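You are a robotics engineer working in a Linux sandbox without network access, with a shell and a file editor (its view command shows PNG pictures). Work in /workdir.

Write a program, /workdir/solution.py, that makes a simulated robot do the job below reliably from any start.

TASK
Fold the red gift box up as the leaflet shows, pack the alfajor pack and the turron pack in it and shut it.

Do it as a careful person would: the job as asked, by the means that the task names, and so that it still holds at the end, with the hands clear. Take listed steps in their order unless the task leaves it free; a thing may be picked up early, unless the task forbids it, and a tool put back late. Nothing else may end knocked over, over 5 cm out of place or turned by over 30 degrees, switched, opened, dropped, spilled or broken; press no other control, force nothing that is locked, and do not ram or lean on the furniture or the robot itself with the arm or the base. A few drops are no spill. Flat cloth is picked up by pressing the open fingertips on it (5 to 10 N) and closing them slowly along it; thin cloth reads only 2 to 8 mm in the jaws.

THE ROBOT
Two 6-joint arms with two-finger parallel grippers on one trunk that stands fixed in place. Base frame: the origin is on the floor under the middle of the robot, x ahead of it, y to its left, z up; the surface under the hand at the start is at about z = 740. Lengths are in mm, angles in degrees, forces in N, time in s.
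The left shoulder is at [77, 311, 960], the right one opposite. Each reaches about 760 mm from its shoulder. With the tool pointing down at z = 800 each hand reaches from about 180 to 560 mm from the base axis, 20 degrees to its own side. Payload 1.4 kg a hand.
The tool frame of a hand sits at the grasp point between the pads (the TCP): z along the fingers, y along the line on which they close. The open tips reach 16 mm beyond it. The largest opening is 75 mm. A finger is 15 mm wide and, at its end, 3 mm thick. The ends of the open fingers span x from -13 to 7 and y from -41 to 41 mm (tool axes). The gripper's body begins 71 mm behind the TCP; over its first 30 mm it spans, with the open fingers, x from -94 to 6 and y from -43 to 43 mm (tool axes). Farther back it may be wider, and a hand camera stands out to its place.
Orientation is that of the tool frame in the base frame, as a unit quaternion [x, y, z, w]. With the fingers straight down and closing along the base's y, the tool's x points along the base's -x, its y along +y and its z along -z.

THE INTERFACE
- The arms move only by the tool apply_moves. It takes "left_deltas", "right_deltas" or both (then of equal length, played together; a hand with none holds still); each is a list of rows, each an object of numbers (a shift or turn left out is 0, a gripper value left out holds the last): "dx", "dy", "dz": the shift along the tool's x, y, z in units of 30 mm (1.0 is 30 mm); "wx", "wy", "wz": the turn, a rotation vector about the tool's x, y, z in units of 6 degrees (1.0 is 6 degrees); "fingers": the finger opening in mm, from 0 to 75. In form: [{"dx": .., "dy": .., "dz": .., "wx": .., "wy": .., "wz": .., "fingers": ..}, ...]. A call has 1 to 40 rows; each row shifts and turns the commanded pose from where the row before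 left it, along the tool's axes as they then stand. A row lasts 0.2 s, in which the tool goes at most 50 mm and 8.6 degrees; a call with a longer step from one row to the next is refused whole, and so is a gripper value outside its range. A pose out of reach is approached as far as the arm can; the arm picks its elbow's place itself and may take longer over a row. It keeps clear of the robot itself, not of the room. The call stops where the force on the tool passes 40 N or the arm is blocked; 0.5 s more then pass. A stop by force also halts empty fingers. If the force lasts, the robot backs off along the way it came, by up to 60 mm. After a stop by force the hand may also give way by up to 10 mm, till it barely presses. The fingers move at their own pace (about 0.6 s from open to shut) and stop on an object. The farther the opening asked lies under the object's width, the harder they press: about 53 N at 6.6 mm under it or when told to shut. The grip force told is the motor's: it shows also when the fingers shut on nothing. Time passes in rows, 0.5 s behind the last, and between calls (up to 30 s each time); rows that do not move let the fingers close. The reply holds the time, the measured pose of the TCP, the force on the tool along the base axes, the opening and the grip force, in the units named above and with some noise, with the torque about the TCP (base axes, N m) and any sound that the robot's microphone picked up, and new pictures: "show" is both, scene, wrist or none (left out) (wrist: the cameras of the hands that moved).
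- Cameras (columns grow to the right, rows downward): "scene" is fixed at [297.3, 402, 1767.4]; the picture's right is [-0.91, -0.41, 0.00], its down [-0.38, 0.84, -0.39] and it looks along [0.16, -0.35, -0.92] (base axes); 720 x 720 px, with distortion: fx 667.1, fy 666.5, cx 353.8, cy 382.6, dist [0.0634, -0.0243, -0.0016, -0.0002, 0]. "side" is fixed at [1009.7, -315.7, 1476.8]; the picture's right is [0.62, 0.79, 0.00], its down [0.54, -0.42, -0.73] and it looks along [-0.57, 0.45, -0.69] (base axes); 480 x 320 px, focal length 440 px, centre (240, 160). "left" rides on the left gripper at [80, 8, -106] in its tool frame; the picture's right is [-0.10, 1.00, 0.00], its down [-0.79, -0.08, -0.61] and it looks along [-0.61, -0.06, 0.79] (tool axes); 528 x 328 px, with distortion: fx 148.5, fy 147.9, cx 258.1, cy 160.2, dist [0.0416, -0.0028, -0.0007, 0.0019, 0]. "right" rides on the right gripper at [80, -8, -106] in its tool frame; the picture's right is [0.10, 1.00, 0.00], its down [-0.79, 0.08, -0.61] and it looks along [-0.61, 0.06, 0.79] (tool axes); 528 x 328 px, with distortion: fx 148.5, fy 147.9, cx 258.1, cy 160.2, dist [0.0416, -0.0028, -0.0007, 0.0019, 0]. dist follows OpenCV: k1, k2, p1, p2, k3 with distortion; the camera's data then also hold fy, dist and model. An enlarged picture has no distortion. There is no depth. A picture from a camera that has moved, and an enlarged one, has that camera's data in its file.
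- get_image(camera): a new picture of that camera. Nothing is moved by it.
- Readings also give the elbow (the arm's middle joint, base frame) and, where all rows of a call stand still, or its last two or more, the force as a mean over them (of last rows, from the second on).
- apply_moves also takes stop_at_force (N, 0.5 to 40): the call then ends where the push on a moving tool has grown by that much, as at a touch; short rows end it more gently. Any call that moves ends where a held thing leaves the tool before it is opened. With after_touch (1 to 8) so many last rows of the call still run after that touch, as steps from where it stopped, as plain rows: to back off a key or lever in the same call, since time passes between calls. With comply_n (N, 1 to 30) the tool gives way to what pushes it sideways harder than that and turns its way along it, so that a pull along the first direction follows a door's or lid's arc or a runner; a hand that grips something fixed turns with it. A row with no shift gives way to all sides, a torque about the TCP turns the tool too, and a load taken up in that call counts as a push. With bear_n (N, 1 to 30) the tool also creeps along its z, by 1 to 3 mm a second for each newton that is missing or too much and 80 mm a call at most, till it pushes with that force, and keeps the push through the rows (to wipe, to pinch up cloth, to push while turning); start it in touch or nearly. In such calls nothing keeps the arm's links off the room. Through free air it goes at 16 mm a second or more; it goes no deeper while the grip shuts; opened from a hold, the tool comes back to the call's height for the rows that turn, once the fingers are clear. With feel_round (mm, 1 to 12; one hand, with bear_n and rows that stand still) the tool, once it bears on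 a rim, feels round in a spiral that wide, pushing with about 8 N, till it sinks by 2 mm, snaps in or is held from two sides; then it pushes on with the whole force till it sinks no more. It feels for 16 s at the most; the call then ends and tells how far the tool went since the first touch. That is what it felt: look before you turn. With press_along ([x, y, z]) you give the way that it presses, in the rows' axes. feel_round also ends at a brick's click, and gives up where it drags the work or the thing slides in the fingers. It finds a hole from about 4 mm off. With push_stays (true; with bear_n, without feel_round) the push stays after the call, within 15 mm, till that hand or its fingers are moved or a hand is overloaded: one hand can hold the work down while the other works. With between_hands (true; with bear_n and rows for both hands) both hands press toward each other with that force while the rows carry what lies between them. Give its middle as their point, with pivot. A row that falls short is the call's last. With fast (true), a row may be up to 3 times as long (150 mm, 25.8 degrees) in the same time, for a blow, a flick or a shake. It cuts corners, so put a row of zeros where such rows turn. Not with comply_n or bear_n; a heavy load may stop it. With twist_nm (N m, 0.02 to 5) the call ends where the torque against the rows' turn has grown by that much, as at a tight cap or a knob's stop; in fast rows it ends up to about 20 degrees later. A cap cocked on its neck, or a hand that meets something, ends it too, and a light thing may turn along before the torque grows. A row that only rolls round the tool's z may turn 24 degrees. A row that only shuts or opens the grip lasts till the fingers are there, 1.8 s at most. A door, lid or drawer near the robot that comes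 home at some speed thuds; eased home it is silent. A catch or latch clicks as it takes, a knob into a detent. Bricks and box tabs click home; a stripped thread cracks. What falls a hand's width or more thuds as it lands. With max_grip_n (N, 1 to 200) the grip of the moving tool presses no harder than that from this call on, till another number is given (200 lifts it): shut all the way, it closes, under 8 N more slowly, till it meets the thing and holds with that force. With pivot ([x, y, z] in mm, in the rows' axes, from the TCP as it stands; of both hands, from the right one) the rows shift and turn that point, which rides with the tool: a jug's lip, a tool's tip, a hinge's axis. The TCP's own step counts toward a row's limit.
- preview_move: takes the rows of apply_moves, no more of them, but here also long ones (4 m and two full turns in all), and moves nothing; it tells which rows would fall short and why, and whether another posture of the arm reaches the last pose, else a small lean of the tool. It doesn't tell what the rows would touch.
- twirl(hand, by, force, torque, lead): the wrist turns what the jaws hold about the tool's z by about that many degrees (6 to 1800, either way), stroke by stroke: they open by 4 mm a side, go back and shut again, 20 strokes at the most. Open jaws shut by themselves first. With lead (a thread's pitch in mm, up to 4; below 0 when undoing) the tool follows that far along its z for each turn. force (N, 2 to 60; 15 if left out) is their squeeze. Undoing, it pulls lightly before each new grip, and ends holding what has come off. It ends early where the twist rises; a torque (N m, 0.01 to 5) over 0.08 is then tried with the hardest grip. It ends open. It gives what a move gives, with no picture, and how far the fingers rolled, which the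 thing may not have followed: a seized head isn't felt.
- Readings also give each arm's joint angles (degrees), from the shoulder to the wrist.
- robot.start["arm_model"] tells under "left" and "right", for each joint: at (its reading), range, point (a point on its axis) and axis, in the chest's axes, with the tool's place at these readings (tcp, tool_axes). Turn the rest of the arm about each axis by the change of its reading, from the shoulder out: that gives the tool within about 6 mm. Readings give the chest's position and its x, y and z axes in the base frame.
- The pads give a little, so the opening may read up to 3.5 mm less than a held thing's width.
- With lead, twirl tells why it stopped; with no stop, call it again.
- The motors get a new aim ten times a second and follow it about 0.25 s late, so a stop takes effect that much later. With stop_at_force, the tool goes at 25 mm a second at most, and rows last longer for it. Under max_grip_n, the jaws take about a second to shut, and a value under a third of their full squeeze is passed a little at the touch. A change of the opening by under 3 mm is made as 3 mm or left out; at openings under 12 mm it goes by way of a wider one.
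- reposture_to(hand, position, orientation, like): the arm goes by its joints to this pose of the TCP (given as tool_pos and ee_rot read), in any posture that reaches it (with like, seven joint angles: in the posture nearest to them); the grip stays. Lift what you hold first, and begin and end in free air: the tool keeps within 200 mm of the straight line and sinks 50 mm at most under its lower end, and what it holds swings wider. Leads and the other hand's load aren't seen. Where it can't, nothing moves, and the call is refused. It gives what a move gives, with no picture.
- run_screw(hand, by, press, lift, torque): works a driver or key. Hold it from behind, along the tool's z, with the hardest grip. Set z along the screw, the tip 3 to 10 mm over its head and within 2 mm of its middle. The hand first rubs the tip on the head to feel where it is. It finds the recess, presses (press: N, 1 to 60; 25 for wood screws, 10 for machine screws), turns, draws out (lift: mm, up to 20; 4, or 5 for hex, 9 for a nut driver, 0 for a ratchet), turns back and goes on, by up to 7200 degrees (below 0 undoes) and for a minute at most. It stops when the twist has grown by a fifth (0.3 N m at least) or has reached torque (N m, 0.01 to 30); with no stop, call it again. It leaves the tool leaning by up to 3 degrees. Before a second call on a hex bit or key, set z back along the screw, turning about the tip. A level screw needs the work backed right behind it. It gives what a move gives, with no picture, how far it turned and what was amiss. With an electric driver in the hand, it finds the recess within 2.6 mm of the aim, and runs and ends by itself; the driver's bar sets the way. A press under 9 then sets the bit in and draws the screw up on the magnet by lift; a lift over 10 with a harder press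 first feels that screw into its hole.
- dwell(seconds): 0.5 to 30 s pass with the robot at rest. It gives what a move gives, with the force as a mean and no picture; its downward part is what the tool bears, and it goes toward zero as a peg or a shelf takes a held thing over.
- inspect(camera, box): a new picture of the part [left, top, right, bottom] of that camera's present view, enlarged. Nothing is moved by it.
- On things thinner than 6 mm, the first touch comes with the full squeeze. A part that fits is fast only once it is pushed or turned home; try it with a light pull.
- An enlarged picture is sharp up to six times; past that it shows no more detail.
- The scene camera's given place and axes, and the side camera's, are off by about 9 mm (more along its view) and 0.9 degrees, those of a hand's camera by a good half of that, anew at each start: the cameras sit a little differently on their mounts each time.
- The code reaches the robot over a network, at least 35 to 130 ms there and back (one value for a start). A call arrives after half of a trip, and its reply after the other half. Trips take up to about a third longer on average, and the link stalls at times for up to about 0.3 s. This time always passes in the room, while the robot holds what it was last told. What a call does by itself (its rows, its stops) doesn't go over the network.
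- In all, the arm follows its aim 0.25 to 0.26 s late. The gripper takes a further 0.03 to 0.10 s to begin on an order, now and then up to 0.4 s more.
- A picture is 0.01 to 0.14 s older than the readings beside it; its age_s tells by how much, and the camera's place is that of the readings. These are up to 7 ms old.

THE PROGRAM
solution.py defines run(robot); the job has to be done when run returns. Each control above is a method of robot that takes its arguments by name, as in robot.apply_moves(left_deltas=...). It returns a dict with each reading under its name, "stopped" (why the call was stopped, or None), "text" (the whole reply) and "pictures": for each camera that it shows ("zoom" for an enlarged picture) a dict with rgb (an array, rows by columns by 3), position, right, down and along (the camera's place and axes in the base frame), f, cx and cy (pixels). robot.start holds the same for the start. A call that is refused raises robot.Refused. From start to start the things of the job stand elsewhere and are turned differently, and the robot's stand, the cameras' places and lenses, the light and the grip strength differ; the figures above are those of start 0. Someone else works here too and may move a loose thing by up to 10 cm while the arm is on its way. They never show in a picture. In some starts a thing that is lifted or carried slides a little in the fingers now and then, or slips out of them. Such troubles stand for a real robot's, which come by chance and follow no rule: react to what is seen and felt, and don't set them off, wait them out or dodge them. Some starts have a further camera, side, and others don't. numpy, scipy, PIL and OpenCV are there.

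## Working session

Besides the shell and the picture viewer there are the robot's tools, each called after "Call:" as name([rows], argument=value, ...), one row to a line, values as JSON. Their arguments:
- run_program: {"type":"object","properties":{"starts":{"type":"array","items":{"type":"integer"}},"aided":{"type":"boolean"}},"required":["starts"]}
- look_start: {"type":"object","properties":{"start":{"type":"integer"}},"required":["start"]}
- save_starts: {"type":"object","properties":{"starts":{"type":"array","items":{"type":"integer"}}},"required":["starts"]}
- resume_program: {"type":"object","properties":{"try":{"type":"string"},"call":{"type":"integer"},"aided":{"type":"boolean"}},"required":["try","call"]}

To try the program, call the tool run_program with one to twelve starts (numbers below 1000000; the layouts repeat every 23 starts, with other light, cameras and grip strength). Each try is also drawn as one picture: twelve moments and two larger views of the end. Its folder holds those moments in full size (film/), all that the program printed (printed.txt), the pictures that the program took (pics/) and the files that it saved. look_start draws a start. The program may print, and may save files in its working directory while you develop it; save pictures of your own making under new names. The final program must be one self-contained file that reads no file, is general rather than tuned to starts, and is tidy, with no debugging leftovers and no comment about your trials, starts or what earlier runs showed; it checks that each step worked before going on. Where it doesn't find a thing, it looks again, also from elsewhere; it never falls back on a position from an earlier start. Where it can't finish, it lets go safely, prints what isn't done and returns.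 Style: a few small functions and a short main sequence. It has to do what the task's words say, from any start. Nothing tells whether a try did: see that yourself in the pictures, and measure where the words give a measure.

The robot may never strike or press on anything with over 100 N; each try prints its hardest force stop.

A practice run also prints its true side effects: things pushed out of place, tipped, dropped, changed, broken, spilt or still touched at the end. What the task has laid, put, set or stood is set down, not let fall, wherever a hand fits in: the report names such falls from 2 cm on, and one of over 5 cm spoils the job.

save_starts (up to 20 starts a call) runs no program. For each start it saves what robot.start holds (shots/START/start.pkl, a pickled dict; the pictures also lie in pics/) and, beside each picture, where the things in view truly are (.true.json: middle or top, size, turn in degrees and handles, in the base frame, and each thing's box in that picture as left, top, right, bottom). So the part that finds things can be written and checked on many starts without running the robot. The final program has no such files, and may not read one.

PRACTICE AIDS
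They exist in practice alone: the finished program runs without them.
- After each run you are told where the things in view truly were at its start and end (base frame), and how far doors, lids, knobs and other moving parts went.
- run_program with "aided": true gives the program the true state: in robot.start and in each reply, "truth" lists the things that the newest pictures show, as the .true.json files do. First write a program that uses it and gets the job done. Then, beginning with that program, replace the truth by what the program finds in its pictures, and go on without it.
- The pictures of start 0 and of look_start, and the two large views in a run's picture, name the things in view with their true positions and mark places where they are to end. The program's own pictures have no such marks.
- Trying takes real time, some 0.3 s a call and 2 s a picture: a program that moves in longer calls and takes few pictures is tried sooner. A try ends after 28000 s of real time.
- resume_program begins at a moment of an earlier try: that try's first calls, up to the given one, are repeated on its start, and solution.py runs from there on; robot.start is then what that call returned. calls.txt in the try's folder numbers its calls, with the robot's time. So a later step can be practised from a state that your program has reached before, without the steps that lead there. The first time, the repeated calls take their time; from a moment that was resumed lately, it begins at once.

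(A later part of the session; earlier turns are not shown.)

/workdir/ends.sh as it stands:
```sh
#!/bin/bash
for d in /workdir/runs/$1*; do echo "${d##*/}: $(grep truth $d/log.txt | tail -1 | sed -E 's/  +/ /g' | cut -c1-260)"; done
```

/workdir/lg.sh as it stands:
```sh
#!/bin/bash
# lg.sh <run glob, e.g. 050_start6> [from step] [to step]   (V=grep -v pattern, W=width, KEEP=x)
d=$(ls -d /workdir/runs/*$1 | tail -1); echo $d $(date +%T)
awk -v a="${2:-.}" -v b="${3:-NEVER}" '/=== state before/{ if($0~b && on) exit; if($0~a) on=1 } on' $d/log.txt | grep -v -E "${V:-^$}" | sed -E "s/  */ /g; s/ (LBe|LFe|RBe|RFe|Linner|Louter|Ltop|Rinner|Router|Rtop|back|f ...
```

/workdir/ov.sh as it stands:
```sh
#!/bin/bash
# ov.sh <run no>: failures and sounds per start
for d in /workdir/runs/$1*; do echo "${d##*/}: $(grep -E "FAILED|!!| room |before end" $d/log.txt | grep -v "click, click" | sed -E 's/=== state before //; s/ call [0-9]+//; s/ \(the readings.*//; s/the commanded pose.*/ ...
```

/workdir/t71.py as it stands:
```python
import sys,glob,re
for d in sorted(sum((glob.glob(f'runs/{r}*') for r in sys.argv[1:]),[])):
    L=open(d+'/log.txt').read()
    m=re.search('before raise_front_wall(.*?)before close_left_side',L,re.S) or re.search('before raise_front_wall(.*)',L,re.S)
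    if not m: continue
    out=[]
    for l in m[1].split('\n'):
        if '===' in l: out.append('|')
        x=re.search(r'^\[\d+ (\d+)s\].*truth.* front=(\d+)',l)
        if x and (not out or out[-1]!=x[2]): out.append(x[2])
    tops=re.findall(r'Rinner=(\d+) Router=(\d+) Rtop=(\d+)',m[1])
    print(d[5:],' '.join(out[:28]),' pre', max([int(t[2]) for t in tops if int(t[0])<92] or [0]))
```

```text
truly, at the start (base frame, mm): red gift box middle [442.0, 113.0, 741.0], turned -122.0 degrees; alfajor pack middle [537.0, -306.0, 758.0], turned 93.0 degrees; red gift box inside top [445.0, 111.0, 743.0], turned -122.0 degrees; turron pack middle [447.0, -311.0, 758.0], turned 93.0 degrees; red gift box right front ear middle [304.0, 62.0, 741.0], turned to -0.0 degrees (shut 90.0, open 0.0); red gift box front wall middle [365.0, 161.0, 741.0], turned to 0.0 degrees (shut 90.0, open 0.0); red gift box right outer wall middle [376.0, 6.0, 741.0], turned to -0.0 degrees (shut 90.0, open 0.0); red gift box right wall top middle [357.0, -24.0, 741.0], turned to 0.0 degrees (shut 90.0, open 0.0); red gift box right inner wall middle [338.0, -54.0, 741.0], turned to 0.0 degrees (shut 90.0, open 0.0); red gift box right back ear middle [457.0, -33.0, 741.0], turned to 0.0 degrees (shut 90.0, open 0.0); red gift box left front ear middle [427.0, 260.0, 741.0], turned to -0.0 degrees (shut 90.0, open 0.0); red gift box back wall middle [520.0, 65.0, 741.0], turned to -0.0 degrees (shut 90.0, open 0.0); red gift box left outer wall middle [509.0, 220.0, 741.0], turned to -0.0 degrees (shut 90.0, open 0.0); red gift box left wall top middle [528.0, 251.0, 741.0], turned to 0.0 degrees (shut 90.0, open 0.0); red gift box left back ear middle [580.0, 164.0, 741.0], turned to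 0.0 degrees (shut 90.0, open 0.0); red gift box right lid wing middle [541.0, -73.0, 741.0], turned to 0.0 degrees (shut 90.0, open 0.0)
truly, at the end (base frame, mm): red gift box middle [420.0, 80.0, 741.0], turned -90.0 degrees; alfajor pack middle [423.0, 108.0, 753.0], turned -180.0 degrees; red gift box inside top [424.0, 80.0, 743.0], turned -90.0 degrees; turron pack middle [423.0, 48.0, 753.0], turned 180.0 degrees; sweets board middle [492.0, -308.0, 744.0], turned 93.0 degrees; red gift box left wall top middle [420.0, 170.0, 807.0], turned to 83.8 degrees (shut 90.0, open 0.0); red gift box left front ear middle [386.0, 170.0, 773.0], turned to 89.5 degrees (shut 90.0, open 0.0); red gift box left outer wall middle [420.0, 173.0, 774.0], turned to 89.6 degrees (shut 90.0, open 0.0); red gift box left inner wall middle [420.0, 166.0, 775.0], turned to 95.5 degrees (shut 90.0, open 0.0); red gift box left lid wing middle [420.0, 162.0, 780.0], turned to 89.1 degrees (shut 90.0, open 0.0); red gift box left back ear middle [452.0, 170.0, 772.0], turned to 89.5 degrees (shut 90.0, open 0.0)
truly, parts that move: red gift box right front ear turns from 90 (shut) to 0 (open) degrees: -0 at the start, -9.8 to 132.6 on the way, 89.5 at the end; red gift box front wall turns from 90 (shut) to 0 (open) degrees: 0 at the start, 0 to 139.6 on the way, 89.2 at the end; red gift box right outer wall turns from 90 (shut) to 0 (open) degrees: -0 at the start, -0 to 94.4 on the way, 89.6 at the end; red gift box right wall top turns from 90 (shut) to 0 (open) degrees: 0 at the start, -0.3 to 98.9 on the way, 87.2 at the end; red gift box right inner wall turns from 90 (shut) to 0 (open) degrees: 0 at the start, 0 to 111.2 on the way, 92.2 at the end; red gift box right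 back ear turns from 90 (shut) to 0 (open) degrees: 0 at the start, -7.6 to 129.8 on the way, 89.5 at the end; red gift box left front ear turns from 90 (shut) to 0 (open) degrees: -0 at the start, -9.8 to 135.7 on the way, 89.5 at the end; red gift box back wall turns from 90 (shut) to 0 (open) degrees: -0 at the start, -0.1 to 138.6 on the way, 91.2 at the end

start 122: the program ran to its end; ended at 608 s after 357 calls; force stops 0; side effects: none; picture: runs/072_start122/film.png
truly, at the start (base frame, mm): red gift box middle [497.0, 104.0, 741.0], turned -3.0 degrees; alfajor pack middle [556.0, -221.0, 758.0], turned 104.0 degrees; red gift box inside top [497.0, 108.0, 743.0], turned -3.0 degrees; turron pack middle [469.0, -243.0, 758.0], turned 104.0 degrees; red gift box left lid wing middle [400.0, 292.0, 741.0], turned to 0.0 degrees (shut 90.0, open 0.0); red gift box tuck flap middle [511.0, 372.0, 741.0], turned to -0.0 degrees (shut 90.0, open 0.0); red gift box left back ear middle [386.0, 200.0, 741.0], turned to 0.0 degrees (shut 90.0, open 0.0); red gift box lid middle [506.0, 286.0, 741.0], turned to -0.0 degrees (shut 90.0, open 0.0); red gift box left inner wall middle [300.0, 114.0, 741.0], turned to -0.0 degrees (shut 90.0, open 0.0); red gift box back wall middle [502.0, 196.0, 741.0], turned to -0.0 degrees (shut 90.0, open 0.0); red gift box left wall top middle [335.0, 113.0, 741.0], turned to -0.0 degrees (shut 90.0, open 0.0); red gift box left outer wall middle [371.0, 111.0, 741.0], turned to -0.0 degrees (shut 90.0, open 0.0); sweets board middle [512.0, -232.0, 744.0], turned 104.0 degrees
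truly, at the end (base frame, mm): red gift box middle [429.0, 65.0, 741.0], turned -85.0 degrees; alfajor pack middle [430.0, 94.0, 753.0], turned -175.0 degrees; red gift box inside top [433.0, 65.0, 743.0], turned -85.0 degrees; turron pack middle [436.0, 33.0, 753.0], turned -175.0 degrees; red gift box left wall top middle [422.0, 155.0, 807.0], turned to 80.5 degrees (shut 90.0, open 0.0); red gift box left front ear middle [389.0, 152.0, 773.0], turned to 89.5 degrees (shut 90.0, open 0.0); red gift box left outer wall middle [421.0, 158.0, 774.0], turned to 89.6 degrees (shut 90.0, open 0.0); red gift box left inner wall middle [422.0, 151.0, 776.0], turned to 98.8 degrees (shut 90.0, open 0.0); red gift box left lid wing middle [423.0, 147.0, 780.0], turned to 89.1 degrees (shut 90.0, open 0.0); sweets board middle [512.0, -232.0, 744.0], turned 104.0 degrees; red gift box left back ear middle [454.0, 157.0, 772.0], turned to 89.5 degrees (shut 90.0, open 0.0)
truly, parts that move: red gift box left lid wing turns from 90 (shut) to 0 (open) degrees: 0 at the start, -1 to 118.8 on the way, 89.1 at the end; red gift box tuck flap turns from 90 (shut) to 0 (open) degrees: -0 at the start, -12.3 to 130 on the way, 88.5 at the end; red gift box left back ear turns from 90 (shut) to 0 (open) degrees: 0 at the start, -5.6 to 131.3 on the way, 89.5 at the end; red gift box lid turns from 90 (shut) to 0 (open) degrees: -0 at the start, -2.7 to 91.2 on the way, 91.2 at the end; red gift box left inner wall turns from 90 (shut) to 0 (open) degrees: -0 at the start, -0 to 109.9 on the way, 98.8 at the end; red gift box back wall turns from 90 (shut) to 0 (open) degrees: -0 at the start, -0.1 to 137.6 on the way, 91.2 at the end; red gift box left wall top turns from 90 (shut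) to 0 (open) degrees: -0 at the start, -0.3 to 98.9 on the way, 80.5 at the end; red gift box left outer wall turns from 90 (shut) to 0 (open) degrees: -0 at the start, -0.1 to 90.3 on the way, 89.6 at the end

start 123: the program ran to its end; ended at 388 s after 228 calls; force stops 0; side effects: none; picture: runs/072_start123/film.png
truly, at the start (base frame, mm): red gift box middle [539.0, 106.0, 741.0], turned 27.0 degrees; alfajor pack middle [407.0, -253.0, 758.0], turned -134.0 degrees; red gift box inside top [537.0, 110.0, 743.0], turned 27.0 degrees; turron pack middle [471.0, -316.0, 758.0], turned -134.0 degrees; red gift box tuck flap middle [416.0, 344.0, 741.0], turned to -0.0 degrees (shut 90.0, open 0.0); sweets board middle [439.0, -284.0, 744.0], turned -134.0 degrees; red gift box left lid wing middle [361.0, 219.0, 741.0], turned to 0.0 degrees (shut 90.0, open 0.0); red gift box lid middle [455.0, 267.0, 741.0], turned to -0.0 degrees (shut 90.0, open 0.0); red gift box right lid wing middle [549.0, 317.0, 741.0], turned to 0.0 degrees (shut 90.0, open 0.0); red gift box left back ear middle [394.0, 133.0, 741.0], turned to 0.0 degrees (shut 90.0, open 0.0); red gift box back wall middle [497.0, 188.0, 741.0], turned to -0.0 degrees (shut 90.0, open 0.0)
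truly, at the end (base frame, mm): red gift box middle [444.0, 51.0, 741.0], turned -85.0 degrees; alfajor pack middle [407.0, -253.0, 758.0], turned -134.0 degrees; red gift box inside top [448.0, 51.0, 743.0], turned -85.0 degrees; turron pack middle [471.0, -316.0, 758.0], turned -134.0 degrees; red gift box right wall top middle [451.0, -39.0, 807.0], turned to 88.1 degrees (shut 90.0, open 0.0); red gift box left inner wall middle [429.0, 234.0, 792.0], turned to 0.3 degrees (shut 90.0, open 0.0); red gift box right front ear middle [418.0, -42.0, 773.0], turned to 89.5 degrees (shut 90.0, open 0.0); red gift box right inner wall middle [451.0, -36.0, 775.0], turned to 91.2 degrees (shut 90.0, open 0.0); red gift box right outer wall middle [451.0, -43.0, 774.0], turned to 89.6 degrees (shut 90.0, open 0.0); red gift box right lid wing middle [517.0, -50.0, 864.0], turned to -1.3 degrees (shut 90.0, open 0.0); red gift box right back ear middle [485.0, -37.0, 774.0], turned to 89.5 degrees (shut 90.0, open 0.0); red gift box left wall top middle [432.0, 203.0, 775.0], turned to -0.0 degrees (shut 90.0, open 0.0); red gift box front wall middle [385.0, 46.0, 774.0], turned to 89.5 degrees (shut 90.0, open 0.0); red gift box lid middle [508.0, 56.0, 864.0], turned to -0.2 degrees (shut 90.0, open 0.0); red gift box left outer wall middle [434.0, 172.0, 757.0], turned to 29.1 degrees (shut 90.0, open 0.0); red gift box back wall middle [504.0, 55.0, 774.0], turned to 87.5 degrees (shut 90.0, open 0.0)
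truly, parts that move: red gift box tuck flap turns from 90 (shut) to 0 (open) degrees: -0 at the start, -12.4 to 55.1 on the way, -1 at the end; red gift box left lid wing turns from 90 (shut) to 0 (open) degrees: 0 at the start, 0 to 0.4 on the way, 0.3 at the end; red gift box lid turns from 90 (shut) to 0 (open) degrees: -0 at the start, -0.5 to 6.6 on the way, -0.2 at the end; red gift box right lid wing turns from 90 (shut) to 0 (open) degrees: 0 at the start, -2.4 to 0.2 on the way, -1.3 at the end; red gift box left back ear turns from 90 (shut) to 0 (open) degrees: 0 at the start, -7.6 to 132.5 on the way, 79.8 at the end; red gift box back wall turns from 90 (shut) to 0 (open) degrees: -0 at the start, -0.1 to 138.6 on the way, 87.5 at the end; red gift box left outer wall turns from 90 (shut) to 0 (open) degrees: -0 at the start, -0 to 60 on the way, 29.1 at the end; red gift box left wall top turns from 90 (shut) to 0 (open) degrees: 0 at the start, -0.2 to 0 on the way, -0 at the end
Stopped while close_left_side: the left side wall does not stand off the table. Not done: close_left_side, pack_alfajor, pack_turron, fold_flap, fold_wings, lead_wings_in, shut_lid.

start 124: the program ran to its end; ended at 646 s after 373 calls; force stops 0; side effects: none; picture: runs/072_start124/film.png
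truly, at the start (base frame, mm): red gift box middle [462.0, 107.0, 741.0], turned -48.0 degrees; alfajor pack middle [494.0, -148.0, 758.0], turned 177.0 degrees; red gift box inside top [465.0, 110.0, 743.0], turned -48.0 degrees; turron pack middle [488.0, -238.0, 758.0], turned 177.0 degrees; sweets board middle [491.0, -193.0, 744.0], turned 177.0 degrees; red gift box right front ear middle [473.0, -39.0, 741.0], turned to -0.0 degrees (shut 90.0, open 0.0); red gift box front wall middle [394.0, 46.0, 741.0], turned to 0.0 degrees (shut 90.0, open 0.0); red gift box left inner wall middle [330.0, 254.0, 741.0], turned to 0.0 degrees (shut 90.0, open 0.0); red gift box right outer wall middle [547.0, 14.0, 741.0], turned to -0.0 degrees (shut 90.0, open 0.0); red gift box right wall top middle [571.0, -13.0, 741.0], turned to 0.0 degrees (shut 90.0, open 0.0); red gift box left wall top middle [354.0, 228.0, 741.0], turned to 0.0 degrees (shut 90.0, open 0.0); red gift box right inner wall middle [594.0, -39.0, 741.0], turned to 0.0 degrees (shut 90.0, open 0.0); red gift box left back ear middle [451.0, 254.0, 741.0], turned to 0.0 degrees (shut 90.0, open 0.0); red gift box left outer wall middle [378.0, 201.0, 741.0], turned to -0.0 degrees (shut 90.0, open 0.0); red gift box left front ear middle [317.0, 133.0, 741.0], turned to -0.0 degrees (shut 90.0, open 0.0); red gift box left lid wing middle [526.0, 308.0, 741.0], turned to 0.0 degrees (shut 90.0, open 0.0)
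truly, at the end (base frame, mm): red gift box middle [425.0, 63.0, 741.0], turned -87.0 degrees; alfajor pack middle [427.0, 94.0, 753.0], turned -177.0 degrees; red gift box inside top [429.0, 63.0, 743.0], turned -87.0 degrees; turron pack middle [429.0, 31.0, 753.0], turned -177.0 degrees; red gift box left wall top middle [420.0, 153.0, 807.0], turned to 80.8 degrees (shut 90.0, open 0.0); red gift box left front ear middle [387.0, 151.0, 773.0], turned to 89.5 degrees (shut 90.0, open 0.0); red gift box left outer wall middle [420.0, 156.0, 774.0], turned to 89.6 degrees (shut 90.0, open 0.0); red gift box left inner wall middle [420.0, 149.0, 776.0], turned to 98.5 degrees (shut 90.0, open 0.0); red gift box left lid wing middle [421.0, 145.0, 780.0], turned to 89.1 degrees (shut 90.0, open 0.0); red gift box left back ear middle [452.0, 155.0, 772.0], turned to 89.5 degrees (shut 90.0, open 0.0)
truly, parts that move: red gift box right front ear turns from 90 (shut) to 0 (open) degrees: -0 at the start, -7 to 130.7 on the way, 89.5 at the end; red gift box front wall turns from 90 (shut) to 0 (open) degrees: 0 at the start, 0 to 138.3 on the way, 89.2 at the end; red gift box left inner wall turns from 90 (shut) to 0 (open) degrees: 0 at the start, -0.1 to 108.1 on the way, 98.5 at the end; red gift box right outer wall turns from 90 (shut) to 0 (open) degrees: -0 at the start, -0 to 94.7 on the way, 89.6 at the end; red gift box right wall top turns from 90 (shut) to 0 (open) degrees: 0 at the start, -0.3 to 98.6 on the way, 82.5 at the end; red gift box left wall top turns from 90 (shut) to 0 (open) degrees: 0 at the start, -0.2 to 98.9 on the way, 80.8 at the end; red gift box right inner wall turns from 90 (shut) to 0 (open) degrees: 0 at the start, -0.1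 to 111.6 on the way, 96.9 at the end; red gift box left back ear turns from 90 (shut) to 0 (open) degrees: 0 at the start, -7.3 to 132.8 on the way, 89.5 at the end

start 125: the program ran to its end; ended at 600 s after 355 calls; force stops 0; side effects: none; picture: runs/072_start125/film.png
truly, at the start (base frame, mm): red gift box middle [488.0, 144.0, 741.0], turned 23.0 degrees; alfajor pack middle [410.0, -126.0, 758.0], turned -153.0 degrees; red gift box inside top [487.0, 148.0, 743.0], turned 23.0 degrees; turron pack middle [452.0, -206.0, 758.0], turned -153.0 degrees; red gift box left back ear middle [346.0, 181.0, 741.0], turned to 0.0 degrees (shut 90.0, open 0.0); red gift box left lid wing middle [319.0, 269.0, 741.0], turned to 0.0 degrees (shut 90.0, open 0.0); red gift box left wall top middle [340.0, 80.0, 741.0], turned to 0.0 degrees (shut 90.0, open 0.0); red gift box left inner wall middle [308.0, 66.0, 741.0], turned to 0.0 degrees (shut 90.0, open 0.0); red gift box left outer wall middle [373.0, 94.0, 741.0], turned to -0.0 degrees (shut 90.0, open 0.0); sweets board middle [431.0, -166.0, 744.0], turned -153.0 degrees; red gift box back wall middle [452.0, 228.0, 741.0], turned to -0.0 degrees (shut 90.0, open 0.0); red gift box lid middle [416.0, 311.0, 741.0], turned to -0.0 degrees (shut 90.0, open 0.0); red gift box left front ear middle [418.0, 15.0, 741.0], turned to -0.0 degrees (shut 90.0, open 0.0); red gift box tuck flap middle [382.0, 390.0, 741.0], turned to -0.0 degrees (shut 90.0, open 0.0); red gift box front wall middle [525.0, 60.0, 741.0], turned to 0.0 degrees (shut 90.0, open 0.0); red gift box right back ear middle [559.0, 273.0, 741.0], turned to 0.0 degrees (shut 90.0, open 0.0)
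truly, at the end (base frame, mm): red gift box middle [451.0, 62.0, 741.0], turned -86.0 degrees; alfajor pack middle [450.0, 94.0, 753.0], turned -177.0 degrees; red gift box inside top [455.0, 63.0, 743.0], turned -86.0 degrees; turron pack middle [456.0, 31.0, 753.0], turned -177.0 degrees; red gift box left wall top middle [445.0, 152.0, 807.0], turned to 81.7 degrees (shut 90.0, open 0.0); red gift box left front ear middle [412.0, 150.0, 773.0], turned to 89.5 degrees (shut 90.0, open 0.0); red gift box left outer wall middle [445.0, 156.0, 774.0], turned to 89.6 degrees (shut 90.0, open 0.0); red gift box left inner wall middle [445.0, 148.0, 775.0], turned to 97.6 degrees (shut 90.0, open 0.0); red gift box left lid wing middle [446.0, 144.0, 780.0], turned to 89.1 degrees (shut 90.0, open 0.0); sweets board middle [433.0, -165.0, 744.0], turned -153.0 degrees
truly, parts that move: red gift box left back ear turns from 90 (shut) to 0 (open) degrees: 0 at the start, -10.5 to 131.9 on the way, 89.5 at the end; red gift box left lid wing turns from 90 (shut) to 0 (open) degrees: 0 at the start, 0 to 106.9 on the way, 89.1 at the end; red gift box left wall top turns from 90 (shut) to 0 (open) degrees: 0 at the start, -0.3 to 98.9 on the way, 81.7 at the end; red gift box left inner wall turns from 90 (shut) to 0 (open) degrees: 0 at the start, 0 to 107.7 on the way, 97.6 at the end; red gift box left outer wall turns from 90 (shut) to 0 (open) degrees: -0 at the start, -0 to 90.4 on the way, 89.6 at the end; red gift box back wall turns from 90 (shut) to 0 (open) degrees: -0 at the start, -0.1 to 140 on the way, 91.2 at the end; red gift box lid turns from 90 (shut) to 0 (open) degrees: -0 at the start, -2.1 to 91.2 on the way, 91.1 at the end; red gift box left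 front ear turns from 90 (shut) to 0 (open) degrees: -0 at the start, -6.8 to 135.5 on the way, 89.5 at the end

start 126: the program ran to its end; ended at 545 s after 339 calls; force stops 0; side effects: none; picture: runs/072_start126/film.png
truly, at the start (base frame, mm): red gift box middle [354.0, 145.0, 741.0], turned -111.0 degrees; alfajor pack middle [429.0, -187.0, 758.0], turned 105.0 degrees; red gift box inside top [358.0, 143.0, 743.0], turned -111.0 degrees; turron pack middle [342.0, -210.0, 758.0], turned 105.0 degrees; sweets board middle [386.0, -198.0, 744.0], turned 105.0 degrees; red gift box right outer wall middle [308.0, 27.0, 741.0], turned to -0.0 degrees (shut 90.0, open 0.0); red gift box front wall middle [269.0, 178.0, 741.0], turned to 0.0 degrees (shut 90.0, open 0.0); red gift box right front ear middle [228.0, 69.0, 741.0], turned to -0.0 degrees (shut 90.0, open 0.0); red gift box right wall top middle [295.0, -6.0, 741.0], turned to 0.0 degrees (shut 90.0, open 0.0); red gift box right back ear middle [396.0, 4.0, 741.0], turned to 0.0 degrees (shut 90.0, open 0.0); red gift box back wall middle [439.0, 111.0, 741.0], turned to -0.0 degrees (shut 90.0, open 0.0); red gift box right inner wall middle [282.0, -39.0, 741.0], turned to 0.0 degrees (shut 90.0, open 0.0); red gift box left outer wall middle [400.0, 262.0, 741.0], turned to -0.0 degrees (shut 90.0, open 0.0); red gift box left front ear middle [312.0, 286.0, 741.0], turned to -0.0 degrees (shut 90.0, open 0.0); red gift box right lid wing middle [485.0, -20.0, 741.0], turned to 0.0 degrees (shut 90.0, open 0.0); red gift box left back ear middle [480.0, 220.0, 741.0], turned to 0.0 degrees (shut 90.0, open 0.0)
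truly, at the end (base frame, mm): red gift box middle [446.0, 73.0, 741.0], turned -85.0 degrees; alfajor pack middle [448.0, 104.0, 753.0], turned 5.0 degrees; red gift box inside top [450.0, 73.0, 743.0], turned -85.0 degrees; turron pack middle [343.0, -212.0, 758.0], turned 102.0 degrees; sweets board middle [386.0, -198.0, 744.0], turned 105.0 degrees; red gift box right outer wall middle [454.0, -20.0, 774.0], turned to 89.6 degrees (shut 90.0, open 0.0); red gift box right wall top middle [454.0, -17.0, 807.0], turned to 81.0 degrees (shut 90.0, open 0.0); red gift box right inner wall middle [454.0, -13.0, 776.0], turned to 98.3 degrees (shut 90.0, open 0.0); red gift box right lid wing middle [517.0, -27.0, 864.0], turned to -0.9 degrees (shut 90.0, open 0.0); red gift box front wall middle [387.0, 67.0, 774.0], turned to 90.0 degrees (shut 90.0, open 0.0); red gift box back wall middle [505.0, 79.0, 774.0], turned to 89.1 degrees (shut 90.0, open 0.0); red gift box lid middle [507.0, 79.0, 864.0], turned to -0.3 degrees (shut 90.0, open 0.0); red gift box tuck flap middle [509.0, 79.0, 950.0], turned to -0.7 degrees (shut 90.0, open 0.0); red gift box left front ear middle [405.0, 160.0, 773.0], turned to 89.5 degrees (shut 90.0, open 0.0); red gift box left inner wall middle [437.0, 159.0, 776.0], turned to 98.9 degrees (shut 90.0, open 0.0); red gift box left wall top middle [437.0, 163.0, 807.0], turned to 80.4 degrees (shut 90.0, open 0.0)
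truly, parts that move: red gift box right outer wall turns from 90 (shut) to 0 (open) degrees: -0 at the start, -0 to 93.9 on the way, 89.6 at the end; red gift box front wall turns from 90 (shut) to 0 (open) degrees: 0 at the start, 0 to 140.9 on the way, 90 at the end; red gift box right front ear turns from 90 (shut) to 0 (open) degrees: -0 at the start, -12.3 to 130.5 on the way, 89.5 at the end; red gift box right wall top turns from 90 (shut) to 0 (open) degrees: 0 at the start, -0.3 to 97.9 on the way, 81 at the end; red gift box right back ear turns from 90 (shut) to 0 (open) degrees: 0 at the start, -8.5 to 129.6 on the way, 89.5 at the end; red gift box back wall turns from 90 (shut) to 0 (open) degrees: -0 at the start, -0.1 to 139 on the way, 89.1 at the end; red gift box right inner wall turns from 90 (shut) to 0 (open) degrees: 0 at the start, 0 to 111.7 on the way, 98.3 at the end; red gift box left outer wall turns from 90 (shut) to 0 (open) degrees: -0 at the start, -0 to 90.3 on the way, 89.6 at the end
Stopped while pack_turron: a move was cut short: stopped in row 2 (right hand): the held thing left the tool; the commanded pose is now the measured one. Not done: pack_turron, fold_flap, fold_wings, lead_wings_in, shut_lid.
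```

```bash
cd /workdir; ./ov.sh 072; python3 t71.py 072 | cut -c1-120; ./ends.sh 072 | sed -E 's/truth \([^)]*\)//' | cut -c1-220; for d in runs/072*; do echo ${d##*_} $(grep -A1 "click, click" $d/log.txt | grep -oE "F \[[^]]*\]" | tr -s ' ' | tr '\n' ' ') "passes" $(grep -c "w 8\.[0-9] g [3-6][0-9]" $d/log.txt); done
```

```text
072_start121: [3 2s] box [444. 100.] -120 room 288.0 760.0 -242.01819196465968;[326 492s] !! stopped in row 2 (left hand): the held thing left the tool; ;[338 505s] room 21.6 1 [0. 0.];[355 532s] room 25.7 0 [0. 0.];[440 687s] end;
072_start122: [3 2s] box [504. 104.] -4 room 340.0 856.0 -143.29415160111643;[255 427s] room 9.4 1 [0. 0.];[272 453s] room 27.5 0 [0. 0.];[357 607s] end;
072_start123: [3 2s] box [532. 124.] 28 room 276.0 732.0 -150.90106977680472;[211 356s] !! stopped in row 1 (right hand): the held thing left the tool; ;[228 387s] FAILED close_left_side the left side wall does not stand off the table;
072_start124: [3 2s] box [472. 112.] -48 room 244.0 712.0 -88.63235933772347;[241 415s] !! stopped in row 2 (right hand): the held thing left the tool; ;[281 482s] room 23.2 1 [0. 0.];[298 508s] room 53.1 0 [0. 0.];[373 646s] end;
072_start125: [3 2s] box [472. 144.] 24 room 220.0 708.0 -49.73970555172487;[253 427s] room 32.7 1 [0. 0.];[270 452s] room 48.7 0 [0. 0.];[275 458s] room 48.6 0 [0. 0.];[280 464s] room 48.9 0 [0. 0.];[355 600s] end;
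072_start126: [3 2s] box [340. 140.] -112 room 168.0 636.0 -112.49691439340125;[267 427s] !! stopped in row 1 (right hand): the held thing left the tool; ;[314 503s] room 21.2 1 [0. 0.];[319 510s] room 19.9 1 [0. 0.];[336 539s] room 16.7 0 [0. 0.];[339 545s] !! stopped in row 2 (right hand): the held thing left the tool; ;[339 545s] FAILED pack_turron a move was cut short: stopped in row 2 (right hand): the held thing left the tool; ;
072_start134: [3 2s] box [428. 172.] -56 room 248.0 696.0 -153.7005824653532;[273 445s] room 28.0 1 [0. 0.];[290 471s] room 41.9 0 [0. 0.];[365 607s] end;
072_start140: [3 2s] box [508. 256.] -116 room 316.0 748.0 -49.96502269285068;[314 488s] room 10.4 1 [0. 0.];[335 517s] room 47.3 0 [0. 0.];[410 651s] end;
072_start141: [3 2s] box [492. 212.] -32 room 256.0 740.0 16.93190215054065;[97 132s] !! stopped in row 8 (left hand): the held thing left the tool; ;[304 496s] room 26.0 1 [0. 0.];[321 525s] room 13.8 0 [0. 0.];[406 682s] end;
072_start142: [3 2s] box [480. 212.] -8 room 300.0 740.0 -33.977442297827494;[234 383s] !! stopped in row 2 (right hand): the held thing left the tool; ;[243 389s] !! stopped in row 1 (right hand): the held thing left the tool; ;[286 456s] room 29.8 1 [0. 0.];[303 481s] room 43.8 0 [0. 0.];[388 634s] end;
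072_start143: [3 2s] box [440. 168.] -72 room 244.0 704.0 -100.13097598572196;[269 410s] !! stopped in row 16 (right hand): the held thing left the tool; ;[315 477s] room 18.1 1 [0. 0.];[320 483s] room 17.9 1 [0. 0.];[325 490s] room 17.9 1 [0. 0.];[330 496s] room 17.9 1 [0. 0.];[347 523s] room 17.6 0 [0. 0.];[442 690s] end;
072_start158: [3 2s] box [460. 128.] -120 room 296.0 800.0 -183.16332423580712;[352 558s] room 29.6 1 [0. 0.];[369 585s] room 61.1 0 [0. 0.];[444 724s] end;
072_start121 138 83 | 83 79 78 76 | 76 | 76 74 76 75 92 87 86 88 |  pre 99
072_start122 138 82 | 82 78 76 | 76 | 76 74 75 74 92 86 88 |  pre 98
072_start123 139 83 | 83 78 77 | 77 | 77 74 75 92 88 86 88 |  pre 88
072_start124 137 82 | 82 79 77 75 | 75 76 | 76 74 75 74 92 87 86 88 |  pre 99
072_start125 137 82 | 82 79 78 76 | 76 75 | 75 74 75 74 92 87 86 88 |  pre 99
072_start126 140 84 | 84 79 78 | 78 | 78 74 76 75 92 87 91 |  pre 98
072_start134 138 82 | 82 78 76 | 76 | 76 74 75 74 92 87 86 88 |  pre 98
072_start140 138 83 | 83 78 77 | 77 | 77 74 75 92 87 86 88 |  pre 99
072_start141 138 82 | 82 79 77 76 | 76 75 | 75 76 75 92 86 91 |  pre 98
072_start142 138 82 | 82 79 77 76 | 76 | 76 75 74 92 87 86 88 |  pre 98
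072_start143 140 84 | 84 79 78 | 78 77 | 77 74 76 75 92 90 87 91 |  pre 99
072_start158 139 83 | 83 79 78 77 | 77 78 77 | 77 75 92 88 |  pre 99
072_start121: [440 687s]  LBe=90 LFe=90 Linner=96 Lwing=89 Louter=90 Ltop=84
072_start122: [357 607s]  LBe=90 LFe=90 Linner=99 Lwing=89 Louter=90 Ltop=80
072_start123: [228 387s]  back=88 front=90 Louter=29 RBe=90 RFe=90 Rinner=91 Router=90 Rtop=88
072_start124: [373 646s]  LBe=90 LFe=90 Linner=98 Lwing=89 Louter=90 Ltop=81
072_start125: [355 600s]  LFe=90 Linner=98 Lwing=89 Louter=90 Ltop=82
072_start126: [336 539s]  back=89 front=90 LFe=90 Linner=99 Ltop=80 Rinner=98 Router=90 Rtop=81
072_start134: [365 607s]  LFe=90 Linner=98 Lwing=89 Louter=90 Ltop=81
072_start140: [410 651s]  LBe=90 LFe=90 Linner=99 Lwing=89 Louter=90 Ltop=81
072_start141: [406 682s]  front=89 LBe=90 LFe=90 Linner=99 Lwing=89 Louter=90 Ltop=81 lid=91 flap=88
072_start142: [388 634s]  LBe=90 LFe=90 Linner=99 Lwing=89 Louter=90 Ltop=81
072_start143: [442 690s]  LBe=90 LFe=90 Linner=97 Lwing=89 Louter=90 Ltop=82
072_start158: [444 724s]  LBe=90 LFe=90 Linner=98 Lwing=89 Louter=90 Ltop=81
start121 F [-5.2 -0.5 26.4] F [-2.8 -0.6 14.9] passes 5
start122 F [-4.9 -1.8 13.7] F [ 1.2 -0.2 4.2] passes 5
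start123 F [-2.5 1. 26. ] passes 1
start124 F [ 0.7 -0.6 1.9] passes 3
start125 F [-2.1 -1.9 10.5] F [ 0.9 -1.3 0.2] passes 4
start126 F [-2.8 1.9 17.3] F [ 0. -0.5 2.4] passes 11
start134 F [-0.9 1.5 11.5] F [-1.4 -1.2 5.3] passes 4
start140 F [-2. 0.7 11.2] F [-0.4 -2.4 4.5] passes 5
start141 F [-3.3 -1.6 11.3] F [-0.1 -0.2 2.5] passes 5
start142 F [-3.5 -1. 20.4] F [-2.1 0. 6.4] passes 5
start143 F [-5.1 -1.4 22.3] F [-2.6 0.1 10.7] passes 5
start158 F [-2.3 -1.9 14.1] F [-0.9 -0.5 2.7] passes 4
```

```bash
cd /workdir && ./lg.sh 072_start123 close_left | cut -c1-200;  ./lg.sh 072_start126 pack_turron | cut -c1-200
```

```text
/workdir/runs/072_start123 06:44:11
[216 365s] === state before close_left_side call 216
[217 367s] L tip [377.2 153.8 828.7] off [1.5 -1.4 1.2] F [1.7 -1.1 -1.1] w 53.9 g 0
[218 367s] truth ([444.0, 119.0, 741.0], -86.0, 0) LBe=76 LFe=80
[218 367s] scene fit [436.9 135.8] -85.3 [279, 279] {}
[219 367s] truth ([444.0, 119.0, 741.0], -86.0, 0) LBe=76 LFe=80
[219 367s] hand fit [437. 135.] -84.6 104 {}
[220 370s] L tip [375.3 152.5 772.9] off [-0.1 -0.8 0.4] F [0.1 -0.8 -0.4] w 2.2 g 53
[221 375s] L tip [369.2 145.4 819.1] off [1. -0.9 2.9] F [0.1 1.2 4.8] w 2.2 g 53
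[222 375s] truth ([441.0, 98.0, 822.0], -85.0, 60) LBe=86 Louter=60
[224 383s] L tip [332.5 80.5 839.5] off [-0.1 0.3 -0.9] F [-0.5 0.9 0.5] w 30.1 g 0
[225 387s] L tip [405.5 306.1 793.1] off [-0.5 1.5 1.4] F [0. -0.1 0.1] w 0.0 g 40
[225 387s] R tip [432.3 -24. 831.9] off [1.4 1.5 1.9] F [-0.9 -1.3 0. ] w 39.6 g 0
[226 387s] truth ([444.0, 51.0, 741.0], -85.0, 0) Louter=29
[226 387s] scene fit [432.9 66.4] -85.5 [151, 155] {'left outer': 13}
[227 387s] truth ([444.0, 51.0, 741.0], -85.0, 0) Louter=29
[228 387s] truth ([444.0, 51.0, 741.0], -85.0, 0) Louter=29
[228 387s] hand fit [439.9 66.8] -85.3 145 {'left outer': 18}
[228 387s] FAILED close_left_side the left side wall does not stand off the table
/workdir/runs/072_start126 06:44:11
[332 533s] === state before pack_turron call 332
[333 533s] truth ([446.0, 73.0, 741.0], -85.0, 0) Linner=99 Ltop=80
[333 533s] scene fit [431. 66.3] -85.3 [219, 219] {'lid': -1}
[334 533s] truth ([446.0, 73.0, 741.0], -85.0, 0) Linner=99 Ltop=80
[334 533s] truth alfajor pack [448.0, 104.0, 753.0] 5.0 0
[334 533s] truth turron pack [342.0, -210.0, 758.0] 105.0 0
[334 533s] scene label turron 0.79 [323.6 -214.8 768. ] 104
[335 539s] R tip [325.6 -228.2 816.5] off [-0.9 -1.8 -2. ] F [-0.2 0.5 0.8] w 71.7 g 0
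[336 539s] truth ([446.0, 73.0, 741.0], -85.0, 0) Linner=99 Ltop=80 Rinner=98 Rtop=81
[336 539s] close label turron 0.84 [323.6 -212.8 768. ] 104 [0. 0.]
[336 539s] room 16.7 0 [0. 0.]
[337 541s] R tip [324. -215.9 752.7] off [-0. -1.2 -0.8] F [0. 0.2 -0.6] w 71.7 g 0
[338 543s] R tip [325. -214.5 752.6] off [0.9 0.2 -0.9] F [0.6 -0.8 1.3] w 47.9 g 19
[339 545s] !! stopped in row 2 (right hand): the held thing left the tool; the commanded pose is now the measured one
[339 545s] R tip [324.2 -214.6 792.9] off [0.2 0. -0.6] F [0. 0.8 -0.7] w 37.0 g 0
[339 545s] FAILED pack_turron a move was cut short: stopped in row 2 (right hand): the held thing left the tool; the commanded pose is now the measured one
```

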